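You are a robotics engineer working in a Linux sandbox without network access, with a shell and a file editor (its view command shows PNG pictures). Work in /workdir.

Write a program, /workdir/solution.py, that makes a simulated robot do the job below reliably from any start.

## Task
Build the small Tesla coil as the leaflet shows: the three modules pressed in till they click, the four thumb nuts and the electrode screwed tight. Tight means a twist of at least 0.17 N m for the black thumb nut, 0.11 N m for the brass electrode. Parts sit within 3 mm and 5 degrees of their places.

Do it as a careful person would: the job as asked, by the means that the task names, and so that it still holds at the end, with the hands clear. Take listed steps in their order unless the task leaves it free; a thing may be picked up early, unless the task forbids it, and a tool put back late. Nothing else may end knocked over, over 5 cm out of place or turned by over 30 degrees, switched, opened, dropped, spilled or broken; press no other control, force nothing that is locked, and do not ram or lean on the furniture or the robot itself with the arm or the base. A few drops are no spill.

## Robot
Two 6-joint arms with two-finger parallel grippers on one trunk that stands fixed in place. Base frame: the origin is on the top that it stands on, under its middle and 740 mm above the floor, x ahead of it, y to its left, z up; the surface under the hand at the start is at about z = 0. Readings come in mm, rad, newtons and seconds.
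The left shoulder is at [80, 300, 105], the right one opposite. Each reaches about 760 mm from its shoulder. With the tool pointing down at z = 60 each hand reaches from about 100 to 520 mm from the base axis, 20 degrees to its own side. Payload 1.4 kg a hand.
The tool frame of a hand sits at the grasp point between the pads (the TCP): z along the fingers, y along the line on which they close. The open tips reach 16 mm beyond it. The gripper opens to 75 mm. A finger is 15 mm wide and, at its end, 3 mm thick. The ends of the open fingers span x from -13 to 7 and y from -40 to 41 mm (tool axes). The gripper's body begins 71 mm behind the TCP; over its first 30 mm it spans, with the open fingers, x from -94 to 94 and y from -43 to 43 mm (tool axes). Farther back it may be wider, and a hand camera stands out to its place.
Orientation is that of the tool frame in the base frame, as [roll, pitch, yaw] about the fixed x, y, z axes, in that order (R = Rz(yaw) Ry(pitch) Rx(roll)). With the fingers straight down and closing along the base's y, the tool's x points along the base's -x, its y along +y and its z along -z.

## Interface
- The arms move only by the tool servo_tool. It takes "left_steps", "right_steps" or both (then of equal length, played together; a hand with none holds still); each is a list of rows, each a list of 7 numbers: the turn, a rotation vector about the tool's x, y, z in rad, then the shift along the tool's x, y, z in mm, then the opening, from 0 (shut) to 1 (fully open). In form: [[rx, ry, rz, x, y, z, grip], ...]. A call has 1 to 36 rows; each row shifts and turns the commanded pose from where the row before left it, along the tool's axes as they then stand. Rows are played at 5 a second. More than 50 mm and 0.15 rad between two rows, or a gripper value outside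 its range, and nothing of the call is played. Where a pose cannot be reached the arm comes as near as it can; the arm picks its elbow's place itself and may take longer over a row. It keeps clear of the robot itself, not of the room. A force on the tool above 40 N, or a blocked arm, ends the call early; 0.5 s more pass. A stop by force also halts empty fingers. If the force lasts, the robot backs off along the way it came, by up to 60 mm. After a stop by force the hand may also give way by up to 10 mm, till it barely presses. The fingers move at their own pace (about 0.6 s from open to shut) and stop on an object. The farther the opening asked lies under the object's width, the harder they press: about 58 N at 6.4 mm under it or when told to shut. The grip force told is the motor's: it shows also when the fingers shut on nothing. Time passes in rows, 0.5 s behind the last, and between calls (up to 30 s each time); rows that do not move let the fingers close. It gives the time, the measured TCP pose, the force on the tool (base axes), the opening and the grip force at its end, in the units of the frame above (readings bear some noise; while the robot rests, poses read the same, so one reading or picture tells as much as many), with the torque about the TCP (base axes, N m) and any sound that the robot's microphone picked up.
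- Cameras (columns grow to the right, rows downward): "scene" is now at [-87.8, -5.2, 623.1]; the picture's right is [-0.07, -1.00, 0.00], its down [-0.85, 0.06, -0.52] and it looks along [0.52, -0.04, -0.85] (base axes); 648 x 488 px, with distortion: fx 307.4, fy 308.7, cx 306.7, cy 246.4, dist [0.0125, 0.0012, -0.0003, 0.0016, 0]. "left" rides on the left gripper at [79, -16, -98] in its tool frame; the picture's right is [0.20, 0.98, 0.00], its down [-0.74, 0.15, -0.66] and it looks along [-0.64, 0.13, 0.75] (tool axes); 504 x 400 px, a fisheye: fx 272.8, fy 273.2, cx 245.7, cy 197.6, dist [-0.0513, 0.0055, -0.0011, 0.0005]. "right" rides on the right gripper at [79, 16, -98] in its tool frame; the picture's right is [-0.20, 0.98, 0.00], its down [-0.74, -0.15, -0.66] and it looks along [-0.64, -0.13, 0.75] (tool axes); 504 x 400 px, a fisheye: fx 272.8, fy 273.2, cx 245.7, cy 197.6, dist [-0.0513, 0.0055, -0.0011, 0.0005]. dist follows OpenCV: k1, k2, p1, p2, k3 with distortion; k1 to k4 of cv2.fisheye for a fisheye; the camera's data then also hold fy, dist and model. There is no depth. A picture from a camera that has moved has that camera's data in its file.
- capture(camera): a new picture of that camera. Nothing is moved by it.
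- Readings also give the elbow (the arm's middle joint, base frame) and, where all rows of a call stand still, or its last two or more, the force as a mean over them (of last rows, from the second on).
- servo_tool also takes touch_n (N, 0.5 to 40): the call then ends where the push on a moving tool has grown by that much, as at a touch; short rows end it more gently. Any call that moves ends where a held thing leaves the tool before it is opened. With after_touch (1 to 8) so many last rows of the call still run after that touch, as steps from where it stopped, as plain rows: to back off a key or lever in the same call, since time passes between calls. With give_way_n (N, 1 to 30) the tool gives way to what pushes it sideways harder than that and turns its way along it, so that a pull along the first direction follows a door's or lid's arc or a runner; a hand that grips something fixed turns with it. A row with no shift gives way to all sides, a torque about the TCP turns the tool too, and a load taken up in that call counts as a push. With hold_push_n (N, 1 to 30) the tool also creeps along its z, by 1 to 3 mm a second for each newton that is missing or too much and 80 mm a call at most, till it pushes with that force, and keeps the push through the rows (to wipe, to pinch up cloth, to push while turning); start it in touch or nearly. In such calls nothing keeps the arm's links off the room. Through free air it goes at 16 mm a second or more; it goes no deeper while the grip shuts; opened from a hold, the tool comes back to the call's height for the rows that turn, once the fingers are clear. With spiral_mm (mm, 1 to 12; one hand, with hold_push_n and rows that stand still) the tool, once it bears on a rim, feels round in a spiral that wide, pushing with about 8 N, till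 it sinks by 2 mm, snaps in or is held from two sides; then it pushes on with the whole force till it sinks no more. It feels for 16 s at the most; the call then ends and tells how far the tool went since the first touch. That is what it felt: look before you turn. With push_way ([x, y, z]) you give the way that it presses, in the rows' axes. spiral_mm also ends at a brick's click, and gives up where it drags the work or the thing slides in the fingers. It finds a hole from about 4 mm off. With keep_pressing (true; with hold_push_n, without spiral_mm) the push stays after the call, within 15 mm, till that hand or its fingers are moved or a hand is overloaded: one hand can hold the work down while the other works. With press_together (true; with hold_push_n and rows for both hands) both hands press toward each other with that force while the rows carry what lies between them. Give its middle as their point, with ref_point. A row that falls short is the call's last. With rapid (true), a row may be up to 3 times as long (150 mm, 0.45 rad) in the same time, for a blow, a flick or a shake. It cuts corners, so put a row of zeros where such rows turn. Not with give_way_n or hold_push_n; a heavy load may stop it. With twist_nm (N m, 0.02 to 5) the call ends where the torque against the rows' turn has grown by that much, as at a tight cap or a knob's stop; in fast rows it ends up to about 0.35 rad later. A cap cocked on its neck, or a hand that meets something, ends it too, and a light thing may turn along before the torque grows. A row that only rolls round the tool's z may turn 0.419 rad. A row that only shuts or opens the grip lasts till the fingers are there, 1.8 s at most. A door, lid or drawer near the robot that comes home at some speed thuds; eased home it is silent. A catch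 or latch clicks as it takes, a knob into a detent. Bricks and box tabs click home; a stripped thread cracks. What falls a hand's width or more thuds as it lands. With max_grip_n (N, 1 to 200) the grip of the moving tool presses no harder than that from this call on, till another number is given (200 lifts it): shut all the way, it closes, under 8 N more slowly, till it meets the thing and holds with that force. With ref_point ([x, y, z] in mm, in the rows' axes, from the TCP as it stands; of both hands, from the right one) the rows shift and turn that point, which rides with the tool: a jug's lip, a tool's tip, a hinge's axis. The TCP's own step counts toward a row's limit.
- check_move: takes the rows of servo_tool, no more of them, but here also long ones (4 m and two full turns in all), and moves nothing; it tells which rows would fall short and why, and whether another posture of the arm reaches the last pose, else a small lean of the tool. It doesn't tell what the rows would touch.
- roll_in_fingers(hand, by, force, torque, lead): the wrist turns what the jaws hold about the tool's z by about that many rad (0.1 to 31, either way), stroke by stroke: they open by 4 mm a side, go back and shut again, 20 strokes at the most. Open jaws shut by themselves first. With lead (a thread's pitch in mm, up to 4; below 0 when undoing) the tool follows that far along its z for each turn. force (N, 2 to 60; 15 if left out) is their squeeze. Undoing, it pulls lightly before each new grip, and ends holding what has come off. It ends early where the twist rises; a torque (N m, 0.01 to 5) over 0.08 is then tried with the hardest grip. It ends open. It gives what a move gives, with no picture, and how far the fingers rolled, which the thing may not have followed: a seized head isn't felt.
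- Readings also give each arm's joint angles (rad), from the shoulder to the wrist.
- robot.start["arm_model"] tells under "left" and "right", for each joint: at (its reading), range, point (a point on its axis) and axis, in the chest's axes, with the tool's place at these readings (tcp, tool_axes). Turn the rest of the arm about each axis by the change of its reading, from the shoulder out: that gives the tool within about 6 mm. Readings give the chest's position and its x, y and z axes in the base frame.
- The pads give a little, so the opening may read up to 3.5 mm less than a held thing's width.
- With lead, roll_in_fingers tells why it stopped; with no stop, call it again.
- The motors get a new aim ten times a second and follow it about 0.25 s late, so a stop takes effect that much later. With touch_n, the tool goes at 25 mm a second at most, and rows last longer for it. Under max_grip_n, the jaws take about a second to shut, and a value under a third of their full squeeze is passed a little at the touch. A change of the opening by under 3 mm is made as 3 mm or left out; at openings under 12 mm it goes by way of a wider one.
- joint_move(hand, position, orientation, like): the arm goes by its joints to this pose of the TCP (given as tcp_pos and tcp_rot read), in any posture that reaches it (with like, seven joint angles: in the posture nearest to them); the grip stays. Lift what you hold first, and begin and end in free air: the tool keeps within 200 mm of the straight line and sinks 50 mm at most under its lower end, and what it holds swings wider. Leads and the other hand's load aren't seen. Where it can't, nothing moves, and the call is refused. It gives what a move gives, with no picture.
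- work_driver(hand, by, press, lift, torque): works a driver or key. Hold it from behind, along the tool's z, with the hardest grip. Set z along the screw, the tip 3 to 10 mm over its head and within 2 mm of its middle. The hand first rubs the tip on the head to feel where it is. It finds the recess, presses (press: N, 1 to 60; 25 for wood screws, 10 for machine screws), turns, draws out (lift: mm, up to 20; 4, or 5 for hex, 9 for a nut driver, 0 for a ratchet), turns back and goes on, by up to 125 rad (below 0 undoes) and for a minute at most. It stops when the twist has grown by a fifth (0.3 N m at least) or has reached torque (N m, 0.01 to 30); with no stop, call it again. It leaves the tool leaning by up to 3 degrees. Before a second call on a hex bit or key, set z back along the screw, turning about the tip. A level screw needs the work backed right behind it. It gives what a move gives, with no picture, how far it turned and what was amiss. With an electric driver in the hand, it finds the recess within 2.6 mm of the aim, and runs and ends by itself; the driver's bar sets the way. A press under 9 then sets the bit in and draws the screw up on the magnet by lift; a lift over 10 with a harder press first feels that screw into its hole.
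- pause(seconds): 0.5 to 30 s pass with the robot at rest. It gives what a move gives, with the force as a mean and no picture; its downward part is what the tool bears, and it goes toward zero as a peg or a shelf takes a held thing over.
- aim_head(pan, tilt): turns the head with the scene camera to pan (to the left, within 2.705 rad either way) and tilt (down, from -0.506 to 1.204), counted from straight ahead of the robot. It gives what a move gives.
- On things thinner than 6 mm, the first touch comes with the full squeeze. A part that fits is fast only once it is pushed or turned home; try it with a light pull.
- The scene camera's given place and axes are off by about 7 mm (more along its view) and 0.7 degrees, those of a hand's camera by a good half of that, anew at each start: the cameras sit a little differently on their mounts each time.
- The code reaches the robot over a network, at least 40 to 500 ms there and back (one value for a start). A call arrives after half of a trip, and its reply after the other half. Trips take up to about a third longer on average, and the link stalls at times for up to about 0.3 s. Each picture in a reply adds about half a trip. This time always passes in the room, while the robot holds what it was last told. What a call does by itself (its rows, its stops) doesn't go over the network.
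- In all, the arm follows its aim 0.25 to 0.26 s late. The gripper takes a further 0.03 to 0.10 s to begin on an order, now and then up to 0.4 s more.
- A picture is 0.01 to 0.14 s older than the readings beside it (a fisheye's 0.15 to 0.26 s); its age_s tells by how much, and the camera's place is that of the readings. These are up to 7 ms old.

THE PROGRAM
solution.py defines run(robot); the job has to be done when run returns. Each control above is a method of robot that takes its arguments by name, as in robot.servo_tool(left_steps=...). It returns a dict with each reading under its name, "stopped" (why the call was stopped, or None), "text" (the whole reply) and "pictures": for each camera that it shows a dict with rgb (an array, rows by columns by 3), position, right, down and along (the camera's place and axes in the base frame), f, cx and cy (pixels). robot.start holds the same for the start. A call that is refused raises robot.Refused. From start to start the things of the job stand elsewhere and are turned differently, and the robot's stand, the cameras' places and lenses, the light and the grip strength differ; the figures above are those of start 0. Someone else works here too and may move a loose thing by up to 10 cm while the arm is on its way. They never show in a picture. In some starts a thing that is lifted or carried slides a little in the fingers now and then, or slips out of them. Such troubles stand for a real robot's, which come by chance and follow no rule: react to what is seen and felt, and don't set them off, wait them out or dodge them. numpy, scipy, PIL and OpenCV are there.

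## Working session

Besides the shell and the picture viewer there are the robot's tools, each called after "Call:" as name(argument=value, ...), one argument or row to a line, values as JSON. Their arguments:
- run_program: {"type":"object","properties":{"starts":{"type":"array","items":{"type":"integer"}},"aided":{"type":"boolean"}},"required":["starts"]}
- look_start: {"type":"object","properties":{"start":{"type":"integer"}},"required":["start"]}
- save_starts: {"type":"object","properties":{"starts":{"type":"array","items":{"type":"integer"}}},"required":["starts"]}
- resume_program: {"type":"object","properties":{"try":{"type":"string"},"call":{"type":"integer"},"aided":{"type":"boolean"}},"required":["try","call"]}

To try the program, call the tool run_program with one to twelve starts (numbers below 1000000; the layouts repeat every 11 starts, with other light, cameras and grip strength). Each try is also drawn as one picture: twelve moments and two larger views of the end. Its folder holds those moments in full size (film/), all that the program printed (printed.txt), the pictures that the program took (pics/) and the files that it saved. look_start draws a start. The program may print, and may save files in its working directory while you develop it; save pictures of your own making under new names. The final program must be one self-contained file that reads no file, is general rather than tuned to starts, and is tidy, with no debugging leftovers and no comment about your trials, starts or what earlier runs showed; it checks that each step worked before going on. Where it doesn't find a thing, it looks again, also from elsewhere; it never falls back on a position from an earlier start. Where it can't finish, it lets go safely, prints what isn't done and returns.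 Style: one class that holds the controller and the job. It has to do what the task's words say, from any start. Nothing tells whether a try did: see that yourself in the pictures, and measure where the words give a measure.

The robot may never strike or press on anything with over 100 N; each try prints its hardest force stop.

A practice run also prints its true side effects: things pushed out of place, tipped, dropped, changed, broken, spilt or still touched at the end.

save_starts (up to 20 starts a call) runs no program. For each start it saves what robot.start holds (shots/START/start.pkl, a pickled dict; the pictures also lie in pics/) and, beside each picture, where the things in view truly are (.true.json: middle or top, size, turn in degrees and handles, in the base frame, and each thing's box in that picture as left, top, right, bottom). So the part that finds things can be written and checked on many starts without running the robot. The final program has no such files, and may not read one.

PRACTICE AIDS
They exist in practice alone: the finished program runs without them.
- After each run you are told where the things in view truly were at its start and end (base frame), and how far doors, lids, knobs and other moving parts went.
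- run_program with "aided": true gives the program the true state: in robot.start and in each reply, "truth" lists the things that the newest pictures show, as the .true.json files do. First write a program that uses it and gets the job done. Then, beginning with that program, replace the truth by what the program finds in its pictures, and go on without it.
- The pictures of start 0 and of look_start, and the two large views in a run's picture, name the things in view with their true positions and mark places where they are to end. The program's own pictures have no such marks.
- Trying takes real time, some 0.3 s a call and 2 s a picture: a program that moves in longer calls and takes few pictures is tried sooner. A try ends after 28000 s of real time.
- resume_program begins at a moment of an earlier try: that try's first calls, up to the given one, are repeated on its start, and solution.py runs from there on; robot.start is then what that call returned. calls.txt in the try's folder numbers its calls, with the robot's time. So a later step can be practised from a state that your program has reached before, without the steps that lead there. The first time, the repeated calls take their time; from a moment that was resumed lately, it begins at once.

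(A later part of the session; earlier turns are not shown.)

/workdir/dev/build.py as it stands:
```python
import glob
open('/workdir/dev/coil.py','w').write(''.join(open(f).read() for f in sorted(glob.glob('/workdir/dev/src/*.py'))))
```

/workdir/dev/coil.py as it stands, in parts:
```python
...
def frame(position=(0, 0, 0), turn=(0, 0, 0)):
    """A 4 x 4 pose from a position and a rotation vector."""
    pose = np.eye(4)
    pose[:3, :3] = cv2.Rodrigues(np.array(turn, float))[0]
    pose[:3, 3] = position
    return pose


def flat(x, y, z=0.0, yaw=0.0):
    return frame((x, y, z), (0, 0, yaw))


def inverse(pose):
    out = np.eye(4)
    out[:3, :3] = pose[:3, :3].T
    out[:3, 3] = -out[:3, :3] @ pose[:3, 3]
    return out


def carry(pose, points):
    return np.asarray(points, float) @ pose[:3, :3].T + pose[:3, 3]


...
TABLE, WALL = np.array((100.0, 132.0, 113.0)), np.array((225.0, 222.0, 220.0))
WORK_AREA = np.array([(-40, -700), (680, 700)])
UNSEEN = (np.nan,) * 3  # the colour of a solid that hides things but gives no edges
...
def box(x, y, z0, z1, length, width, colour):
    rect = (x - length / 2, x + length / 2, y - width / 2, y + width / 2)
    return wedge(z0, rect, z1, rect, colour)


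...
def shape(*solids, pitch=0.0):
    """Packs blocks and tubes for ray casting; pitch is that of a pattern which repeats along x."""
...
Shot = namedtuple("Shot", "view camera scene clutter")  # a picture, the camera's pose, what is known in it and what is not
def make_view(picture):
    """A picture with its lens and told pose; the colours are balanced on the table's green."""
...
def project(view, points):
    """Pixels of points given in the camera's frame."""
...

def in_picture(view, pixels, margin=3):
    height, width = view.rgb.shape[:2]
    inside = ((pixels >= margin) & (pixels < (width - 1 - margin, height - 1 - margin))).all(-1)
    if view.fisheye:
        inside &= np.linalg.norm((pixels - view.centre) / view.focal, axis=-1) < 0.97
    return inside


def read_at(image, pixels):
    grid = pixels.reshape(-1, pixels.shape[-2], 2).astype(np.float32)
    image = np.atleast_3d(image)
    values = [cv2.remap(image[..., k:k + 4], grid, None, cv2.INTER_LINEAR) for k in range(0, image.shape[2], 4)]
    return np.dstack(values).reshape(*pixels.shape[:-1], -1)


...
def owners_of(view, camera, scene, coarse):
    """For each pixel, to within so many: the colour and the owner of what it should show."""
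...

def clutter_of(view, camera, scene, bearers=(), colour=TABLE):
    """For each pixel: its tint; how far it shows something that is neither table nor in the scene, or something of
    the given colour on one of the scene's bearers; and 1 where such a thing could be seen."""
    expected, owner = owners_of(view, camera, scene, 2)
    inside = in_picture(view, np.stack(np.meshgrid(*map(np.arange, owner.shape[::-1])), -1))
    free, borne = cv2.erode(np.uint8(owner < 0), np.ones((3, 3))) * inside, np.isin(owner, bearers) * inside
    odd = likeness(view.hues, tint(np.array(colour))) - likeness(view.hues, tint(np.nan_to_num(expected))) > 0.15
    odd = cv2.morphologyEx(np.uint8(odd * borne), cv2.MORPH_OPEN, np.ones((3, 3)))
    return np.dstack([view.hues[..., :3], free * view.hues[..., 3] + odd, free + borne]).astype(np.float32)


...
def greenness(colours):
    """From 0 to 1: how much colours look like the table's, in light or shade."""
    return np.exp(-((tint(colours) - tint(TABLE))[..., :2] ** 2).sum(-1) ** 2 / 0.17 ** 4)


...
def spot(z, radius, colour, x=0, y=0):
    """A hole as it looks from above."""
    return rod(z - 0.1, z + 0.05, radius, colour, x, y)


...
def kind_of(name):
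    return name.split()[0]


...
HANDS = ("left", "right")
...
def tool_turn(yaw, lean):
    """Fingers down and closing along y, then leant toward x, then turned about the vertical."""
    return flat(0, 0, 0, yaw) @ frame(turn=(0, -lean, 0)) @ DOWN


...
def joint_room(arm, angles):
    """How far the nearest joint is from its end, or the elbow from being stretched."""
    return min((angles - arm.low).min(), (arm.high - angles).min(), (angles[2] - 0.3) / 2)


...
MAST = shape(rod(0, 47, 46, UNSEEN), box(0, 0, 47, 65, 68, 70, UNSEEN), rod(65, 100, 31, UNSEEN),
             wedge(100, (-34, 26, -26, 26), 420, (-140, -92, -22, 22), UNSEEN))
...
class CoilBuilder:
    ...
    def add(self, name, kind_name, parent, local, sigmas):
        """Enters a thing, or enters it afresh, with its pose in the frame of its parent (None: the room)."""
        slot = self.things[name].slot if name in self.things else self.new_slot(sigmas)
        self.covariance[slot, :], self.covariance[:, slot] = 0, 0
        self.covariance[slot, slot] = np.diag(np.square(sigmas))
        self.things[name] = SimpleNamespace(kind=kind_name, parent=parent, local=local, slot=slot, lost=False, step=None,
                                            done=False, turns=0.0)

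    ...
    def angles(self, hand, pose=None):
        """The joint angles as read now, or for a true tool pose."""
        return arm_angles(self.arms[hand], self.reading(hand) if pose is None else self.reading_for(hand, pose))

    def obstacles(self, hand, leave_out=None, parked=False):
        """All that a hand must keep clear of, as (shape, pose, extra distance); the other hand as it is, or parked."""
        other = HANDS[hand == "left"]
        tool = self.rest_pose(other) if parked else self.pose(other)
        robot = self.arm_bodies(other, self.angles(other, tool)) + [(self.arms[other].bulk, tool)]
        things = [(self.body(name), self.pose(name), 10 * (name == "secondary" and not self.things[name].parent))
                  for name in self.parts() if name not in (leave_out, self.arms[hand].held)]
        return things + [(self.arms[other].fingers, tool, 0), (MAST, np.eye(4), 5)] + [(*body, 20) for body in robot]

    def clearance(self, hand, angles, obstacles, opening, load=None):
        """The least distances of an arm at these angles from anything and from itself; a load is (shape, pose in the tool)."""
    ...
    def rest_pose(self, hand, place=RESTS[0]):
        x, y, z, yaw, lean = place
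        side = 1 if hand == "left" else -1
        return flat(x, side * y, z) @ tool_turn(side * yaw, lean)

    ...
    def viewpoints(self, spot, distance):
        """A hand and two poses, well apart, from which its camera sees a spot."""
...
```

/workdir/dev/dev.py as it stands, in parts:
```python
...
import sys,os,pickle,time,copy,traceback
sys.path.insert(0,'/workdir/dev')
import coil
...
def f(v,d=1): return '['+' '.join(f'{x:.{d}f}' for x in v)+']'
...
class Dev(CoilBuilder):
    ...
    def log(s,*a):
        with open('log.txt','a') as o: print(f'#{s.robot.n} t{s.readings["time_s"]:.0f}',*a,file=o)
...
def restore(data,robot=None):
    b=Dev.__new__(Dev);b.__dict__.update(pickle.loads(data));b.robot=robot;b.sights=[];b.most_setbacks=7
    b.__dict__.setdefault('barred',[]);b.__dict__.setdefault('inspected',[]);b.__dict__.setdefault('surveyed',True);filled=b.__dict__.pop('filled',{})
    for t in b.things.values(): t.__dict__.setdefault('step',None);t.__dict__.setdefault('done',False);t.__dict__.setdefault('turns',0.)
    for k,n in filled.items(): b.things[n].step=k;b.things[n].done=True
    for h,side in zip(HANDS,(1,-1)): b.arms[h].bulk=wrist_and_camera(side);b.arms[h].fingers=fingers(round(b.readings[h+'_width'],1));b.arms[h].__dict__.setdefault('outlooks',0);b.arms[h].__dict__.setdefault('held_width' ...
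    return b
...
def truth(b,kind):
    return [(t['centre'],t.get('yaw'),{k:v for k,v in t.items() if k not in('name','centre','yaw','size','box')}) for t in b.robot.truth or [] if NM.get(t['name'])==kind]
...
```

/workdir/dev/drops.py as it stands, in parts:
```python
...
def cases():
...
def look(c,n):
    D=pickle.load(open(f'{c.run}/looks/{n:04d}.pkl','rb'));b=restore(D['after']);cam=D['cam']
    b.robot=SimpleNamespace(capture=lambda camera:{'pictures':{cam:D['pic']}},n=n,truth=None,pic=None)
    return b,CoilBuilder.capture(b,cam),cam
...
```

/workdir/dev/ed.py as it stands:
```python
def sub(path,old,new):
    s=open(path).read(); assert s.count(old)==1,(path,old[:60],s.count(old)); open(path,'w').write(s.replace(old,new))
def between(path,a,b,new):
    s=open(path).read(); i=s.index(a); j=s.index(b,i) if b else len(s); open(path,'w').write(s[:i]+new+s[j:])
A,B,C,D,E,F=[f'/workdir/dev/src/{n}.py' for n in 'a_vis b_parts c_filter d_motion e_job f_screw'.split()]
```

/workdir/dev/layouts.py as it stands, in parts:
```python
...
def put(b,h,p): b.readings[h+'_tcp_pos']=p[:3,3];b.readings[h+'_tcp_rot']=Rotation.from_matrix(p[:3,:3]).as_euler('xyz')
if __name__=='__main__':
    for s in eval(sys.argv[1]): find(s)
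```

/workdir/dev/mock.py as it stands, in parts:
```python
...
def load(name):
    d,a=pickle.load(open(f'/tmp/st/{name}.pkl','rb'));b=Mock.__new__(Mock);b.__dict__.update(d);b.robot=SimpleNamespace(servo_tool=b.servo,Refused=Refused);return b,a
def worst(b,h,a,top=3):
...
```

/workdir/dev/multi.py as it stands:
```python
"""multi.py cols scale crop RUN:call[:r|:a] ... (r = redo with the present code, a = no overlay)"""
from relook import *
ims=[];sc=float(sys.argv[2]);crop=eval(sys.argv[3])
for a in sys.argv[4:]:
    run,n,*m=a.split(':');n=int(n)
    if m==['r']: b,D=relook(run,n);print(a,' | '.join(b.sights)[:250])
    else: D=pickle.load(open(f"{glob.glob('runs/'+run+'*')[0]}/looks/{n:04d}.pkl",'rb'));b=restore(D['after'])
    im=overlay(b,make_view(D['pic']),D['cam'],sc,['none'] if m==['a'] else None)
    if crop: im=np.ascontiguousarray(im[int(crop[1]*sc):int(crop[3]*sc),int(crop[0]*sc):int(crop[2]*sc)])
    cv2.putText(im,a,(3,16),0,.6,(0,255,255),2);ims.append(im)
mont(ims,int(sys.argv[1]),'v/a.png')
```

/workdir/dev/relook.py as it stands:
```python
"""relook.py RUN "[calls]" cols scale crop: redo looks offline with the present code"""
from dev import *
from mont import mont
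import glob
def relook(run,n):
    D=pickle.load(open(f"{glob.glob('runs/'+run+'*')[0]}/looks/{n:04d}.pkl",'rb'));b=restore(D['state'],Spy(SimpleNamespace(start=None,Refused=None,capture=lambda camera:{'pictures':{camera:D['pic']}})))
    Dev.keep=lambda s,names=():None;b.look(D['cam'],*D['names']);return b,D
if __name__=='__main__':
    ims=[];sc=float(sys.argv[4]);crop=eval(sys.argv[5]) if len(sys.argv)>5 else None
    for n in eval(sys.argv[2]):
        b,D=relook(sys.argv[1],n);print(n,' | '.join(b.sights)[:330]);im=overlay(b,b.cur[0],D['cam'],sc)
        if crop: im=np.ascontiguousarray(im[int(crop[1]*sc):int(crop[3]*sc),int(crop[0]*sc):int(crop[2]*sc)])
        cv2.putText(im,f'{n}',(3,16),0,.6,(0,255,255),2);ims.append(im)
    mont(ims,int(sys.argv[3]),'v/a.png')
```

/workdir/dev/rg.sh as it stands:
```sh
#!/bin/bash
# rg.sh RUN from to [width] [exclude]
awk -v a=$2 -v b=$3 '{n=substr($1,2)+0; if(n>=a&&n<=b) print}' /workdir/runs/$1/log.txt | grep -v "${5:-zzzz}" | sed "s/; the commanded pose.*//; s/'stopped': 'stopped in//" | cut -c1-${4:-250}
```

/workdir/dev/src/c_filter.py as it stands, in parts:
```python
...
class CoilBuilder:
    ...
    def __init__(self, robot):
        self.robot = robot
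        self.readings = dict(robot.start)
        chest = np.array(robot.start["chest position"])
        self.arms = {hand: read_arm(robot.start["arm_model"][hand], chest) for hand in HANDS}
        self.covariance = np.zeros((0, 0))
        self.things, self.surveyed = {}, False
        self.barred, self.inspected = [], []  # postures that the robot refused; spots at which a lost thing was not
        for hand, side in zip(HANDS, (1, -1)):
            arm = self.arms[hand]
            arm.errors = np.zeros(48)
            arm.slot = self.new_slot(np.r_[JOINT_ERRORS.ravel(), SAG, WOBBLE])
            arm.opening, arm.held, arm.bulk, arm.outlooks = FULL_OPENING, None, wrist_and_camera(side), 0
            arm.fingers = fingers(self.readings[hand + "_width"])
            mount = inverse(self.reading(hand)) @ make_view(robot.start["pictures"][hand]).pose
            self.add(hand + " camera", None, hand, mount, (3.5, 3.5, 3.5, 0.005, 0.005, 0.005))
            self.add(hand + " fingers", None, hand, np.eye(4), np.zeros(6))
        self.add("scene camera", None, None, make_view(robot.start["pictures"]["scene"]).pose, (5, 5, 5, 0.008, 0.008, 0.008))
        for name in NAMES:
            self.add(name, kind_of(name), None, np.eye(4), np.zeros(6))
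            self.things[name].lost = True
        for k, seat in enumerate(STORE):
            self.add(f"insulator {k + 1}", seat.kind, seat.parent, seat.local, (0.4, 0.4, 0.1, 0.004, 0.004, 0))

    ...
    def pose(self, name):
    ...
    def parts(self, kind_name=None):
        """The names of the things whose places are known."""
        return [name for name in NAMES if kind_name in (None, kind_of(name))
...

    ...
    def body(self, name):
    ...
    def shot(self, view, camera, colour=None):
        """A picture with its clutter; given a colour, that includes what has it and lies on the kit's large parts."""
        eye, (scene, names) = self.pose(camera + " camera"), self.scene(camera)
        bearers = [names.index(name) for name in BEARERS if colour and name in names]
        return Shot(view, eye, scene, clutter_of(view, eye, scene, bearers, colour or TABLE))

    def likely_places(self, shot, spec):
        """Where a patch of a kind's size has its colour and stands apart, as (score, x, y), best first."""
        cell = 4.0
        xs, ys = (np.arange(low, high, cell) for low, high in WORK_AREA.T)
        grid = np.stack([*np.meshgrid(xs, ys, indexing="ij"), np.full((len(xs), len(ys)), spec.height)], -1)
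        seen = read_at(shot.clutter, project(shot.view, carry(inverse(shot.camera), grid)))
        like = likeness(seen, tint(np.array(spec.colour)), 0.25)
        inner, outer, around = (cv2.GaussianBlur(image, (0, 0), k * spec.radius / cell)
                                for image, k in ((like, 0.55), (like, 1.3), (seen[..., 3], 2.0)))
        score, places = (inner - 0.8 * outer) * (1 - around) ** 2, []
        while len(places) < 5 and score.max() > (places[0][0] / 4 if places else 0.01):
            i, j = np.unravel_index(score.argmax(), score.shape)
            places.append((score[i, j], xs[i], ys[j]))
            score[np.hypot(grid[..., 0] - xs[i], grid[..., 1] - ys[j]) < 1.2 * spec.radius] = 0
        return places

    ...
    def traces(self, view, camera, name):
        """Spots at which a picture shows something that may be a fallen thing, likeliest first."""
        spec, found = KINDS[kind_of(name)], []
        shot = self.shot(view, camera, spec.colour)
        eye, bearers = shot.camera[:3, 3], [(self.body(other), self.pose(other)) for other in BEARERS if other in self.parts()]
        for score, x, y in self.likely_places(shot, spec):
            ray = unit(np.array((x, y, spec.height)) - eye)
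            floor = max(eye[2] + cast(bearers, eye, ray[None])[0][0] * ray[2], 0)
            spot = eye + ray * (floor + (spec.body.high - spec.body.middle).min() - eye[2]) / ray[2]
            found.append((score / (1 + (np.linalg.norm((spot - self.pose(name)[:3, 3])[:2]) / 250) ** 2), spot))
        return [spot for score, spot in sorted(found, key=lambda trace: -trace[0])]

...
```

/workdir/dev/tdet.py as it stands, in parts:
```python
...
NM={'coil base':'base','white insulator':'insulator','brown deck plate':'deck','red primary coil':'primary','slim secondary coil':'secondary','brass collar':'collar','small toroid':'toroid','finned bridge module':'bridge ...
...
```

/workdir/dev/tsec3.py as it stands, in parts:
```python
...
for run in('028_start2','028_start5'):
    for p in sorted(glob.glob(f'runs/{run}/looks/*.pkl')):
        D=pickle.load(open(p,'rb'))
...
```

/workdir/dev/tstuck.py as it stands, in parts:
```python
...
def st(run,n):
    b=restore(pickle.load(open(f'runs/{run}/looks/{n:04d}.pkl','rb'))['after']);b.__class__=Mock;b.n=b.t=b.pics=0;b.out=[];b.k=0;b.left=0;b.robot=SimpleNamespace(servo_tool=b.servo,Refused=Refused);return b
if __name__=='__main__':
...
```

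View /workdir/v/a.png

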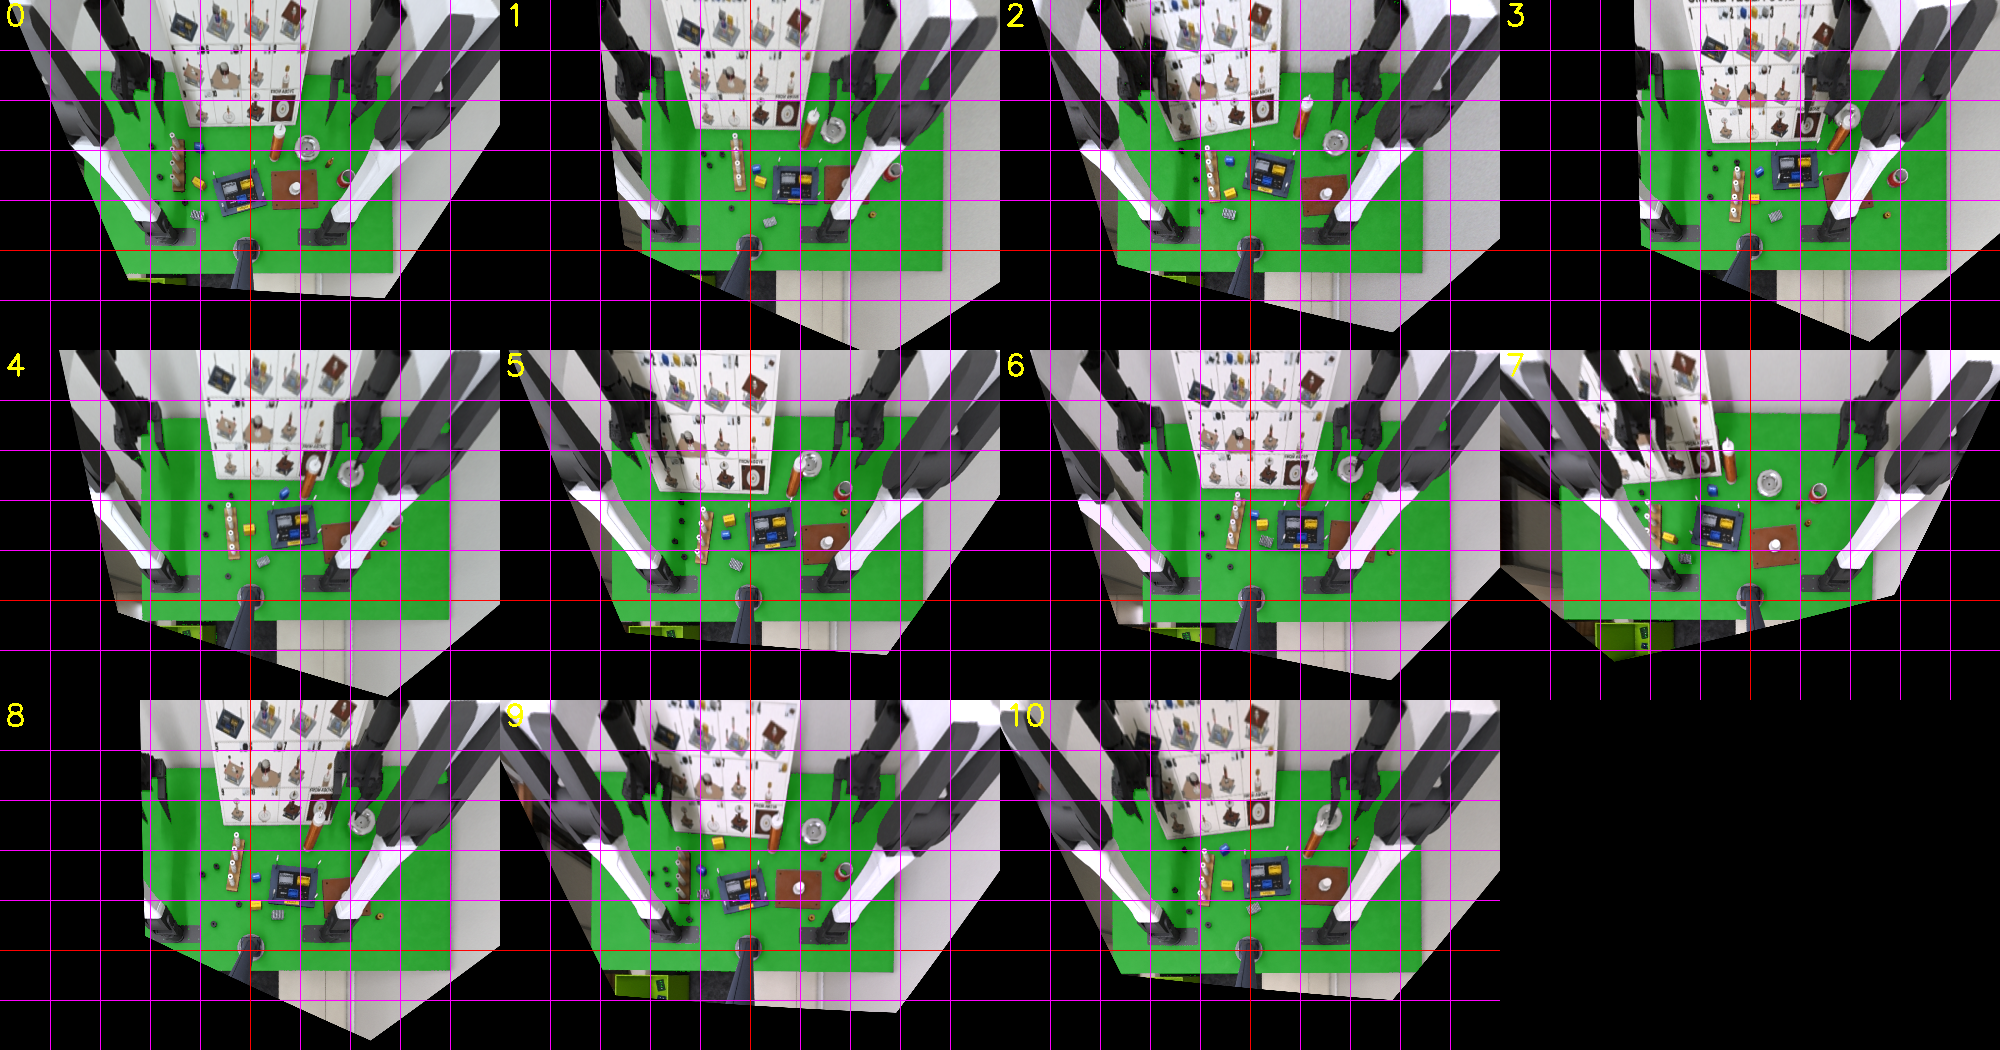

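```bash
cd /workdir; cp -r dev/src dev/src_old5
cat > /tmp/e.py <<'E'
import sys; sys.path.insert(0,'/workdir/dev')
from ed import *
# the table's extent and the walls
sub(A,'''def in_picture(view, pixels, margin=3):''','''def level_grid(area, cell, height):
    """Points a cell apart over an area, which is given by its lowest and its highest x and y."""
    xs, ys = (np.arange(low, high, cell) for low, high in area.T)
    return np.stack([*np.meshgrid(xs, ys, indexing="ij"), np.full((len(xs), len(ys)), height)], -1)


def table_area(view):
    """How far the table's green reaches in a picture from above."""
    grid = level_grid(np.array([(-40, -1000), (900, 1000)]), 4.0, 0.0)
    green = np.uint8(greenness(read_at(view.rgb, project(view, carry(inverse(view.pose), grid)))) > 0.5)
    points = grid[cv2.morphologyEx(green, cv2.MORPH_OPEN, np.ones((7, 7))) > 0, :2]
    return np.array([points.min(0), points.max(0)])


def in_picture(view, pixels, margin=3):''')
sub(C,'''        self.add("scene camera", None, None, make_view(robot.start["pictures"]["scene"]).pose, (5, 5, 5, 0.008, 0.008, 0.008))
''','''        view = make_view(robot.start["pictures"]["scene"])
        self.add("scene camera", None, None, view.pose, (5, 5, 5, 0.008, 0.008, 0.008))
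        self.table = table_area(view)
        (_, right), (far, _) = self.table  # it stands in a corner of the room
        self.walls = shape(box(far + 50, 0, 0, 900, 100, 2000, UNSEEN), box(300, right - 50, 0, 900, 1400, 100, UNSEEN))
''')
sub(C,'''        xs, ys = (np.arange(low, high, cell) for low, high in WORK_AREA.T)
        grid = np.stack([*np.meshgrid(xs, ys, indexing="ij"), np.full((len(xs), len(ys)), spec.height)], -1)
''','''        grid = level_grid(self.table + ((0, 25), (-40, -25)), cell, spec.height)
''')
sub(C,'''            i, j = np.unravel_index(score.argmax(), score.shape)
            places.append((score[i, j], xs[i], ys[j]))
            score[np.hypot(grid[..., 0] - xs[i], grid[..., 1] - ys[j]) < 1.2 * spec.radius] = 0
''','''            spot = grid[np.unravel_index(score.argmax(), score.shape)]
            places.append((score.max(), *spot[:2]))
            score[np.linalg.norm(grid - spot, axis=-1) < 1.2 * spec.radius] = 0
''')
sub(D,'''        return things + [(self.arms[other].fingers, tool, 0), (MAST, np.eye(4), 5)] + [(*body, 20) for body in robot]''',
'''        fixed = [(MAST, np.eye(4), 5), (self.walls, np.eye(4), 10)]
        return things + fixed + [(self.arms[other].fingers, tool, 0)] + [(*body, 20) for body in robot]''')
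# no clutter next to the robot
sub(A,'''def clutter_of(view, camera, scene, bearers=(), colour=TABLE):
    """For each pixel: its tint; how far it shows something that is neither table nor in the scene, or something of
    the given colour on one of the scene's bearers; and 1 where such a thing could be seen."""
    expected, owner = owners_of(view, camera, scene, 2)
    inside = in_picture(view, np.stack(np.meshgrid(*map(np.arange, owner.shape[::-1])), -1))
''','''def clutter_of(view, camera, scene, vague, bearers, colour):
    """For each pixel: its tint; how far it shows something that is neither table nor in the scene, or something of
    the given colour on one of the scene's bearers; and 1 where such a thing could be seen, which is not next to
    the scene's vague entries."""
    expected, owner = owners_of(view, camera, scene, 2)
    inside = in_picture(view, np.stack(np.meshgrid(*map(np.arange, owner.shape[::-1])), -1))
    inside &= cv2.dilate(np.uint8(np.isin(owner, vague)), np.ones((17, 17))) == 0
''')
sub(C,'''        return Shot(view, eye, scene, clutter_of(view, eye, scene, bearers, colour or TABLE))''',
'''        robot = range(len(names), len(scene)) if self.surveyed else ()
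        return Shot(view, eye, scene, clutter_of(view, eye, scene, robot, bearers, colour or TABLE))''')
sub(C,'''        return [spot for score, spot in sorted(found, key=lambda trace: -trace[0])]''','''        return sorted(found, key=lambda trace: -trace[0])''')
sub(C,'''"""Spots at which a picture shows something that may be a fallen thing, likeliest first."""''','''"""Where a picture shows something that may be a fallen thing, as (score, spot), likeliest first."""''')
sub('/workdir/dev/dev.py','''    for k,n in filled.items()''','''    if 'table' not in b.__dict__: b.table=np.array([(-40,-700),(720,700.)]);b.walls=shape(box(770,0,0,900,100,2000,UNSEEN))
    for k,n in filled.items()''')
E
python3 /tmp/e.py && python3 dev/build.py; cat > dev/ttrace.py <<'E'
"""Trace scores, true and false, in the search pictures of run 031."""
from layouts import *
import glob,re,json
def picture(run,n):
    P=glob.glob(f'{run}/pics/{n:03d}_*.json')[0];d=json.load(open(P));d['rgb']=cv2.imread(P[:-4]+'png')[...,::-1];return P.split('_')[-1][:-5],d
def attach(b,run):
    b.table=table_area(make_view(json.load(open(run+'/pics/000_scene.json'))|{'rgb':cv2.imread(run+'/pics/000_scene.png')[...,::-1]}));(_,right),(far,_)=b.table
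    b.walls=shape(box(far+50,0,0,900,100,2000,UNSEEN),box(300,right-50,0,900,1400,100,UNSEEN))
if __name__=='__main__':
  for run in [f'/workdir/runs/031_start{k}' for k in eval(sys.argv[1])]:
    L=open(run+'/log.txt').read().split('\n');looks=sorted(int(p[-8:-4]) for p in glob.glob(run+'/looks/*.pkl'))
    for l in L:
        m=re.match(r'#(\d+) t\d+ Setback: the (.*) slipped',l)
        if not m: continue
        n,name=int(m[1]),m[2];k=next((k for k in range(n,n+8) if os.path.exists(f'{run}/pics/{k:03d}_scene.png')),None);nx=next((x for x in looks if x>=k),None) if k else None
        if not nx: continue
        D=pickle.load(open(f'{run}/looks/{nx:04d}.pkl','rb'));b=restore(D['state']);attach(b,run)
        if not b.things[name].lost: continue
        for h in HANDS: put(b,h,b.rest_pose(h))
        T=[np.array(t['centre']) for x in looks if nx<=x<nx+140 for t in pickle.load(open(f'{run}/looks/{x:04d}.pkl','rb'))['truth'] or [] if NM.get(t['name'])==kind_of(name)][:12]
        at=b.pose(name)[:3,3];T=[t for t in T if all(np.linalg.norm(t[:2]-b.pose(o)[:2,3])>22 for o in b.parts(kind_of(name)))]
        tr=b.traces(make_view(picture(run,k)[1]),'scene',name)
        print(run[-2:],k,name,'lost at',f(at,0),'true',T[0] if T else None,'|',' '.join(f"{s:.3f}{f(p,0)}{'*' if T and np.linalg.norm(p[:2]-T[0][:2])<35 else ''}" for s,p in tr),flush=True)
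    print(b.table.ravel())
E
python3 dev/ttrace.py "[13,19,15,18]"
```

```text
13 71 tank lost at [309 -62 65] true [174.  35.  17.] | 0.233[222 79 11] 0.080[222 54 11] 0.063[222 103 11] 0.058[197 83 11]
[ -40. -688.  704.  520.]
19 55 tank lost at [259 -184 56] true [292. -21.  11.] | 0.106[157 -27 11]
[ -40. -808.  712.  436.]
[ -40. -808.  712.  436.]
18 267 nut 2 lost at [348 275 99] true [409. 186.   7.] | 0.269[410 178 7]* 0.264[346 435 7] 0.258[265 435 7] 0.163[210 182 21] 0.076[257 29 21]
18 300 primary lost at [398 -69 101] true [ 418. -132.   30.] | 0.125[364 -251 17] 0.038[392 -231 17] 0.030[364 -287 17]
18 520 collar lost at [310 -168 119] true [ 309. -184.    6.] | 0.240[282 -232 6] 0.095[274 -220 6] 0.078[294 -224 6] 0.060[294 -240 6]
18 596 toroid lost at [395 53 149] true [416.  37.  14.] | 0.310[417 -68 14] 0.111[441 -124 14]
[ -40. -476.  712.  728.]
```

```bash
cd /workdir; ls runs/031_start18/pics | grep png | tr '\n' ' ' | cut -c1-1500; echo; ls runs/031_start18/looks | tr '\n' ' ' | cut -c1-700; echo; grep -c capture runs/031_start18/calls.txt; wc -l runs/031_start18/calls.txt
```

```text
000_left.png 000_right.png 000_scene.png 002_scene.png 005_left.png 007_left.png 012_right.png 014_right.png 015_scene.png 019_left.png 023_left.png 025_left.png 031_left.png 033_left.png 036_left.png 047_left.png 048_scene.png 051_left.png 053_left.png 055_left.png 060_left.png 063_left.png 065_left.png 074_left.png 075_scene.png 077_left.png 079_left.png 082_left.png 088_left.png 090_left.png 092_left.png 101_left.png 102_scene.png 104_left.png 106_left.png 108_left.png 113_left.png 115_left.png 117_left.png 126_left.png 127_scene.png 129_left.png 131_left.png 134_left.png 140_left.png 142_left.png 144_left.png 149_left.png 150_scene.png 152_left.png 154_left.png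 156_left.png 163_scene.png 166_scene.png 169_right.png 172_right.png 174_right.png 177_scene.png 180_right.png 184_left.png 186_left.png 188_left.png 190_left.png 192_left.png 195_left.png 197_left.png 199_left.png 201_left.png 205_left.png 208_right.png 212_left.png 216_left.png 218_left.png 220_left.png 223_left.png 226_left.png 228_left.png 230_left.png 232_left.png 234_left.png 238_right.png 240_right.png 246_right.png 251_right.png 253_right.png 255_right.png 257_right.png 259_right.png 267_scene.png 270_left.png 272_left.png 274_left.png 279_left.png 281_left.png 283_left.png 286_left.png 288_scene.png 290_left.png 292_left.png 294_left.png 300_scene.png 302_left.png 304_left.png 306_left.png 307_scene.png 309_left.png 311_left.png 313_left.png 317_left.png 319_left.png 321_left.png 325_left.png 326_scene.png

0002.pkl 0004.pkl 0006.pkl 0009.pkl 0011.pkl 0012.pkl 0015.pkl 0018.pkl 0020.pkl 0024.pkl 0026.pkl 0028.pkl 0036.pkl 0037.pkl 0039.pkl 0041.pkl 0043.pkl 0047.pkl 0049.pkl 0051.pkl 0058.pkl 0059.pkl 0061.pkl 0063.pkl 0065.pkl 0070.pkl 0072.pkl 0074.pkl 0081.pkl 0082.pkl 0084.pkl 0086.pkl 0088.pkl 0092.pkl 0094.pkl 0096.pkl 0103.pkl 0104.pkl 0106.pkl 0108.pkl 0111.pkl 0116.pkl 0118.pkl 0120.pkl 0125.pkl 0126.pkl 0128.pkl 0130.pkl 0132.pkl 0138.pkl 0144.pkl 0146.pkl 0148.pkl 0154.pkl 0157.pkl 0159.pkl 0161.pkl 0163.pkl 0165.pkl 0167.pkl 0169.pkl 0171.pkl 0173.pkl 0176.pkl 0179.pkl 0182.pkl 0185.pkl 0187.pkl 0189.pkl 0192.pkl 0194.pkl 0196.pkl 0198.pkl 0200.pkl 0202.pkl 0205.pkl 0207.pkl 0213.pk

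241
637 runs/031_start18/calls.txt
```

```bash
cd /workdir; cat > dev/ttrace.py <<'E'
"""Trace scores, true and false, in the search pictures of run 031."""
from layouts import *
import glob,re,json
def pictures(run):
    calls=[int(l.split()[0]) for l in open(run+'/calls.txt') if 'capture' in l];return dict(zip(calls,sorted(glob.glob(run+'/pics/*.json'),key=lambda p:int(os.path.basename(p).split('_')[0]))[3:]))
def picture(P): return json.load(open(P))|{'rgb':cv2.imread(P[:-4]+'png')[...,::-1]}
def attach(b,run):
    b.table=table_area(make_view(picture(run+'/pics/000_scene.json')));(_,right),(far,_)=b.table
    b.walls=shape(box(far+50,0,0,900,100,2000,UNSEEN),box(300,right-50,0,900,1400,100,UNSEEN))
def look_at(run,n): return pickle.load(open(f'{run}/looks/{n:04d}.pkl','rb'))
if __name__=='__main__':
  for run in [f'/workdir/runs/031_start{k}' for k in eval(sys.argv[1])]:
    L=open(run+'/log.txt').read().split('\n');looks=sorted(int(p[-8:-4]) for p in glob.glob(run+'/looks/*.pkl'));PP=pictures(run)
    for l in L:
        m=re.match(r'#(\d+) t\d+ Setback: the (.*) slipped',l)
        if not m: continue
        n,name=int(m[1]),m[2];k=next((k for k in range(n,n+8) if 'scene' in PP.get(k,'')),None);nx=next((x for x in looks if x>=k),None) if k else None
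        if not nx: continue
        b=restore(look_at(run,nx)['state']);attach(b,run)
        if not b.things[name].lost: continue
        for h in HANDS: put(b,h,b.rest_pose(h))
        T=[np.array(t['centre']) for x in looks if nx<=x<nx+40 for t in look_at(run,x)['truth'] or [] if NM.get(t['name'])==kind_of(name)][:22]
        at=b.pose(name)[:3,3];T=[t for t in T if all(np.linalg.norm(t[:2]-b.pose(o)[:2,3])>22 for o in b.parts(kind_of(name)))]
        tr=b.traces(make_view(picture(PP[k])),'scene',name)
        print(run[-2:],k,name,'lost at',f(at,0),'true',T[0] if T else None,'|',' '.join(f"{s:.3f}{f(p,0)}{'*' if T and np.linalg.norm(p[:2]-T[0][:2])<35 else ''}" for s,p in tr),flush=True)
E
python3 dev/ttrace.py "[13,19,15,18]"; cat > /tmp/q.py <<'E'
import sys; sys.path.insert(0,'/workdir/dev')
from ttrace import *
from drops import cases,look
for i,c in enumerate(cases()):
    if not c.truth: continue
    b,v,cam=look(c,c.n);attach(b,c.run);T=np.array(c.truth[0][0]);b.surveyed=True
    print(i,c.name,'from',f(c.before,0),T,c.truth[0][2]['tilt'],'|',' '.join(f"{s:.3f}{f(p,0)}{'*' if np.linalg.norm(p[:2]-T[:2])<35 else ''}" for s,p in b.traces(v,cam,c.name)))
E
python3 /tmp/q.py
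```

```text
13 37 driver lost at [282 -47 57] true [353. 123.  19.] | 0.182[361 118 10]*
13 73 tank lost at [309 -62 65] true [174.  35.  17.] | 0.213[177 34 11]* 0.093[152 30 11]* 0.092[201 38 11]*
13 145 bridge lost at [218 48 99] true [258.  68.  15.] | 0.315[267 70 15]* 0.022[238 -675 15] 0.020[267 -675 15] 0.019[344 -675 15] 0.018[315 -675 15]
19 24 driver lost at [216 -147 59] true [199.  -9.  10.] | 0.181[203 -11 10]*
19 57 tank lost at [259 -184 56] true [292. -21.  11.] | 0.219[291 -19 11]* 0.120[267 -19 11]* 0.106[316 -19 11]*
19 119 bridge lost at [190 -112 108] true [125. -42.  17.] | 0.344[128 -39 15]* 0.136[116 -64 15]* 0.048[491 111 15] 0.019[324 -777 15] 0.018[479 -797 15]
19 158 insulator 3 lost at [323 -206 110] true [ 337. -181.   24.] | 0.288[339 -177 9]* 0.287[368 -189 9]* 0.266[352 -185 9]* 0.096[488 109 9] 0.080[505 114 9]
19 221 insulator 1 lost at [262 -65 112] true [266. -31.  24.] | 0.301[264 -27 9]* 0.281[285 -27 9]* 0.128[484 109 9] 0.100[505 114 9] 0.088[538 118 9]
19 263 insulator 4 lost at [221 -78 107] true [253. -20.   8.] | 0.243[244 -31 9]* 0.224[260 -2 9]* 0.107[484 109 9] 0.087[509 114 9] 0.067[563 122 9]
19 327 deck lost at [282 -366 118] true [ 284. -393.   38.] | 0.346[285 -365 16]* 0.189[270 -471 16] 0.099[372 -428 16] 0.073[384 -322 16]
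15 138 nut 4 lost at [380 -106 178] true [394. -70.   7.] | 0.325[402 -67 7]*
15 177 nut 2 lost at [366 -5 104] true [371.  15.   7.] | 0.394[374 17 7]* 0.101[390 17 7]*
15 214 primary lost at [344 -392 120] true [ 338. -419.   17.] | 0.194[324 -403 17]* 0.067[352 -383 17] 0.048[312 -435 17]*
15 253 secondary lost at [304 -162 124] true [ 439. -149.   19.] | 0.187[441 -186 19] 0.171[441 -152 19]* 0.088[441 -117 19]*
18 138 nut 3 lost at [396 150 110] true [409. 186.   7.] | 0.317[414 182 7]* 0.137[210 182 20] 0.115[206 166 21] 0.092[257 33 20] 0.079[603 113 7]
18 264 nut 2 lost at [348 275 99] true [409. 186.   7.] | 0.379[346 302 7] 0.266[414 178 7]* 0.148[206 190 21] 0.077[269 29 20] 0.076[234 37 21]
18 303 primary lost at [398 -69 101] true [ 418. -132.   30.] | 0.124[396 -139 17]*
18 448 secondary lost at [277 116 118] true [324. 104. 139.] | 0.211[419 108 19] 0.183[385 103 19] 0.079[432 138 19]
18 516 collar lost at [310 -168 119] true [ 309. -184.    6.] | 0.246[302 -192 6]* 0.088[294 -180 6]* 0.076[314 -200 6]* 0.072[202 146 20] 0.043[206 131 20]
18 594 toroid lost at [395 53 149] true [416.  37.  14.] | 0.398[417 29 14]* 0.064[676 1 14] 0.044[219 -359 14] 0.028[280 -363 14]
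18 609 electrode lost at [341 -41 207] true [351. -78.  22.] | 0.243[350 -84 9]* 0.153[362 -92 9]* 0.144[201 144 23] 0.071[334 -84 9]* 0.041[193 132 23]
0 tank from [244 80 40] [385. -85.  20.] 90 | 0.176[393 -97 11]* 0.094[368 -92 11]* 0.060[389 -72 11]* 0.053[417 -101 11]
1 bridge from [152 -21 36] [ 71. -37.  15.] 90 | 0.327[75 -48 15]* 0.038[120 535 15] 0.036[266 535 15] 0.033[433 535 15] 0.020[686 -671 15]
2 insulator 2 from [251 163 53] [338.  59.   8.] 90 | 0.191[334 39 9]* 0.111[73 -57 9] 0.101[484 -98 9] 0.079[500 -102 9] 0.057[591 -106 9]
4 nut 2 from [152 227 30] [239. 154.  17.] 0 | 0.327[236 147 17]* 0.100[77 -43 7] 0.074[73 -59 7] 0.056[73 -27 7] 0.029[426 527 7]
5 secondary from [371 -241 88] [ 373. -186.   72.] 0 | 0.236[371 -200 19]* 0.203[401 -213 19] 0.105[341 -187 19]* 0.067[376 -97 19]
6 driver from [333 -23 31] [381. -18.  10.] 90 | 0.239[377 -27 10]* 0.173[398 -27 10]*
7 tank from [290 -50 38] [316.  21.  23.] 163 | 0.303[323 13 11]* 0.127[348 13 11]* 0.105[321 37 21]* 0.091[328 -11 11]*
8 bridge from [225 -63 35] [333. -28.  15.] 90 | 0.214[344 -39 15]* 0.031[340 -789 15] 0.028[458 -789 15] 0.026[368 -789 15] 0.025[429 -789 15]
9 nut 1 from [136 80 28] [249. -57.   7.] 0 | 0.255[253 -63 7]* 0.065[346 -51 7] 0.054[342 -35 7]
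10 insulator 2 from [283 60 53] [ 338. -180.   24.] 83 | 0.164[325 -193 23]* 0.132[364 -185 9]* 0.062[529 420 9] 0.060[550 420 9] 0.019[695 -752 9]
12 nut 2 from [179 164 30] [249. -57.   7.] 0 | 0.200[253 -63 7]* 0.147[314 -87 7] 0.055[346 -51 7]
13 secondary from [384 -211 87] [ 368. -225.   72.] 0 | 0.219[376 -243 19]* 0.181[406 -256 19] 0.104[346 -230 19]* 0.035[316 6 19]
14 driver from [273 -16 31] [230. -74.  27.] 180 | 0.210[232 -71 24]* 0.057[224 -59 10]*
15 tank from [166 -16 36] [273.   4.  11.] 90 | 0.281[275 6 11]* 0.117[250 10 11]* 0.093[271 30 11]* 0.086[275 -19 11]* 0.084[299 2 11]*
16 bridge from [130 -100 38] [76. -9. 15.] 90 | 0.322[87 -11 15]* 0.028[707 234 15] 0.027[707 270 15] 0.026[707 299 15] 0.024[707 328 15]
18 insulator 2 from [301 73 53] [364. -87.   8.] 90 | 0.219[380 -72 9]* 0.202[368 -81 9]* 0.178[351 -85 9]* 0.137[529 118 9] 0.040[720 -404 9]
20 nut 2 from [172 52 29] [  27. -174.    7.] 0 | 0.156[85 -19 7] 0.128[85 -3 7] 0.119[28 -172 7]* 0.111[466 -115 7] 0.051[482 -119 7]
21 secondary from [405 -217 87] [ 420. -249.   19.] 90 | 0.174[441 -246 19]* 0.171[406 -241 19]* 0.071[471 -258 19] 0.045[372 -417 19] 0.035[264 8 19]
22 bridge from [207 183 39] [223. 140.  22.] 84 | 0.332[234 152 15]* 0.017[682 -561 15] 0.017[633 -561 15] 0.015[604 -561 15] 0.015[547 -561 15]
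```

```bash
cd /workdir; cat > /tmp/q.py <<'E'
import sys; sys.path.insert(0,'/workdir/dev')
from ttrace import *
from mock import worst
run='/workdir/runs/031_start18'
b=restore(look_at(run,138)['after']);attach(b,run);print(b.inspected)
for spot in (np.array((414,182,7.)),np.array((414,178,7.))):
  print([(h,f(p[:3,3],0)) for h,p in b.viewpoints(spot,50+b.body('nut 3').reach)])
  for hand, lean, yaw in product(HANDS, (0, 0.35, 0.7), np.arange(0, 6.28, np.pi / 6)):
    pose = frame(spot) @ tool_turn(yaw, lean) @ flat(0, 0, -69)
    if joint_room(b.arms[hand], b.angles(hand, pose))>0.04: print(hand,lean,round(np.degrees(yaw)),worst(b,hand,b.angles(hand,pose),2),b.clearance(hand,b.angles(hand,pose),b.obstacles(hand,parked=True),75))
  break
E
python3 /tmp/q.py; bash dev/rg.sh 031_start18 136 141 200
```

```text
[('nut 3', array([414. , 180.7,   6.6])), ('nut 3', array([210.2, 184.7,  20.5]))]
[]
left 0 0 -7.6:wrist/leaflet 10.5:fingers/leaflet (np.float64(-7.5958699360408275), 60)
left 0 30 -11.2:fingers/leaflet -3.0:wrist/leaflet (np.float64(-9.123256070484558), 60)
left 0 60 -11.0:fingers/leaflet 11.4:wrist/leaflet (np.float64(-9.911638031646362), 60)
left 0 90 9.8:fingers/leaflet 14.7:bulk/secondary (np.float64(7.7764809867965425), 60)
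left 0 240 15.4:fingers/secondary 22.6:fingers/leaflet (np.float64(5.1355653410091335), 60)
left 0 270 12.8:fingers/leaflet 31.4:fingers/secondary (np.float64(14.085842578323053), 60)
left 0 300 -8.1:fingers/leaflet 14.4:wrist/leaflet (np.float64(-6.866620529968813), 60)
left 0 330 -12.2:fingers/leaflet -1.2:wrist/leaflet (np.float64(-12.220604357287584), 60)
left 0.35 0 17.1:bulk/deck 20.6:fingers/deck (np.float64(19.084938700831984), 60)
left 0.35 30 16.5:bulk/deck 21.0:fingers/deck (np.float64(10.676413105354598), 60)
left 0.35 60 16.0:fingers/secondary 21.1:fingers/leaflet (np.float64(1.3317671769671477), 60)
left 0.35 240 -4.9:fingers/leaflet 4.6:bulk/leaflet (np.float64(-3.88315744401487), 60)
left 0.35 270 7.7:fingers/leaflet 31.5:wrist/leaflet (np.float64(8.405014672411482), 60)
left 0.35 300 17.9:fingers/leaflet 20.2:fingers/deck (np.float64(6.036921214011983), 60)
left 0.35 330 19.7:fingers/deck 25.9:fingers/base (np.float64(13.417091990897447), 60)
left 0.7 0 -2.6:bulk/deck 1.0:fingers/deck (np.float64(-1.3738473178965256), 60)
left 0.7 30 -3.8:bulk/deck 2.0:fingers/deck (np.float64(-1.6457240459661902), 60)
left 0.7 60 -1.4:bulk/deck -0.1:fingers/secondary (np.float64(-10.820379366625048), 60)
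left 0.7 270 -2.7:fingers/leaflet 22.6:wrist/leaflet (np.float64(-2.6022151579603445), 60)
left 0.7 300 25.2:fingers/deck 26.2:bulk/rack (np.float64(0.23481637575039827), 60)
left 0.7 330 5.2:fingers/deck 12.8:fingers/insulator 3 (np.float64(-1.492178732130871), 60)
right 0.7 30 -14.6:bulk/deck 3.6:fingers/deck (np.float64(-11.930233763129905), 60)
right 0.7 60 -9.6:bulk/base -1.3:bulk/deck (np.float64(-15.840748750976696), 60)
right 0.7 90 10.3:fingers/secondary 12.9:fingers/leaflet (np.float64(-18.2474194882033), 60)
#136 t354 servo l 3  d [0.0 0.8 25.9][-0.2 -0.2 -0.0] miss [-0.0 0.9 0.9] F [-3 0 -2] M [0.01 -0.04 0.00] w 13.9 g 0.0 
#137 t358 servo l 15  d [-104.8 144.3 261.3][-14.3 -48.7 29.4] miss [1.2 0.4 1.1] F [0 0 -1] M [-0.04 -0.02 -0.02] w 13.9 g 0.0 
#138 t358 LOOK scene : 
#138 t358 SEARCH missing ['nut 3'] found []
#139 t362 servo l 8  d [-52.3 -147.1 -1.9][-0.2 -0.1 -40.4] miss [-2.4 -2.1 -0.8] F [-0 1 -1] M [0.02 0.06 -0.02] w 13.9 g 0.2 
#140 t364 servo r 8  d [-54.9 141.7 3.1][0.5 -0.3 40.8] miss [0.0 -0.9 1.4] F [1 -2 -3] M [0.07 -0.05 0.02] w 75.1 g 0.0 
```

```bash
cd /workdir; bash dev/rg.sh 031_start19 324 341 220 | grep -v "^#3[34][0-9].*servo.* d " | head -30; python3 dev/multi.py 3 1.0 None 031_start19:327 031_start19:330 031_start19:332 031_start18:305 031_start18:307 031_start18:452
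```

```text
#324 t853 servo r 8  d [68.0 5.1 78.0][-4.1 -11.7 -1.7] miss [-0.0 0.2 0.8] F [1 -0 0] M [0.00 0.03 -0.03] w 0.0 g 36.1 
#324 t853 Setback: the deck slipped out of the fingers.
#325 t854 servo r 3  d [0.0 0.4 24.7][0.0 -0.2 -0.2] miss [0.0 0.5 -0.2] F [-2 -0 -2] M [-0.02 -0.01 0.03] w 14.0 g 0.0 
#326 t858 servo r 15  d [13.6 59.0 244.3][24.9 -63.5 -23.2] miss [1.3 -1.4 -1.2] F [-0 -0 -3] M [-0.06 -0.02 0.00] w 14.0 g 0.0 
#327 t858 LOOK scene : 
#327 t858 SEARCH missing [] found [('deck', '[305 -404 0]')]
#328 t858 LOOK scene : pri!NO m0.03 f0.32 n95 s0.0 [-0.0 0.0 -0.0]
#328 t858 PLAN deck ('right', '0.9', 'lean', 0, 'w', 31.4, '[-17 10 103 70 -2 -51]', '[33 2 97 83 -2 8]') 0.5s
#329 t866 servo r 20  d [19.2 -97.1 -343.0][-18.6 72.6 28.8] miss [3.8 3.2 2.4] F [-0 1 0] M [0.04 0.00 -0.07] w 52.9 g 0.1 
#330 t866 LOOK right deck : rig m0.65 f0.00 n140 s0.5 [-0.0 0.0 -0.0][0.0 -0.0 -0.0] | dec!NO m0.19 f0.85 n298 s4.0 [-4.3 12.9 -0.6][0.0 0.0 -0.2] | dec~W!NO m0.22 f0.85 n302 s1.1 [-10.8 12.3 -0.2][-0.0 -0.0 -0.3] | bas 
#331 t868 Setback: the right hand met something.
#333 t870 LOOK scene : pri!NO m0.02 f0.36 n61 s0.0 [-0.0 -0.0 0.0]
#333 t870 PLAN deck ('right', '0.9', 'lean', 0, 'w', 31.4, '[-17 10 103 69 -1 -51]', '[34 2 97 83 -2 8]') 0.5s
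#335 t872 LOOK right deck : rig m0.63 f0.02 n135 s0.5 [-0.0 -0.0 -0.0][0.0 -0.0 -0.0] | dec!NO m0.20 f0.83 n319 s4.1 [-11.1 14.9 0.1][0.0 -0.0 0.2] | dec~W!NO m0.17 f0.86 n320 s1.1 [-5.6 15.5 -0.1][-0.0 0.0 0.3] | bas m0
#336 t874 Setback: the right hand met something.
#338 t875 LOOK scene : pri!NO m0.08 f0.35 n57 s0.2 [-0.0 -0.1 0.1]
#338 t875 PLAN deck ('right', '0.9', 'lean', 0, 'w', 31.4, '[-17 10 103 69 -1 -51]', '[33 2 97 83 -2 8]') 0.5s
#340 t877 LOOK right deck : rig m0.62 f0.01 n136 s0.5 [-0.0 -0.0 -0.0][0.0 -0.0 -0.0] | dec!NO m0.18 f0.83 n328 s4.4 [-12.4 19.6 0.3][0.0 0.0 1.3] | dec~W!NO m0.22 f0.82 n308 s1.8 [-15.9 19.9 -0.3][-0.0 -0.0 1.3] | bas m
#341 t879 Setback: the right hand met something.
#341 t879 GIVE UP 7Traceback (most recent call last):
  File "/workdir/dev/multi.py", line 7, in <module>
    else: D=pickle.load(open(f"{glob.glob('runs/'+run+'*')[0]}/looks/{n:04d}.pkl",'rb'));b=restore(D['after'])
                        ~~~~^^^^^^^^^^^^^^^^^^^^^^^^^^^^^^^^^^^^^^^^^^^^^^^^^^^^^^^^^^^
FileNotFoundError: [Errno 2] No such file or directory: 'runs/031_start19/looks/0332.pkl'
```

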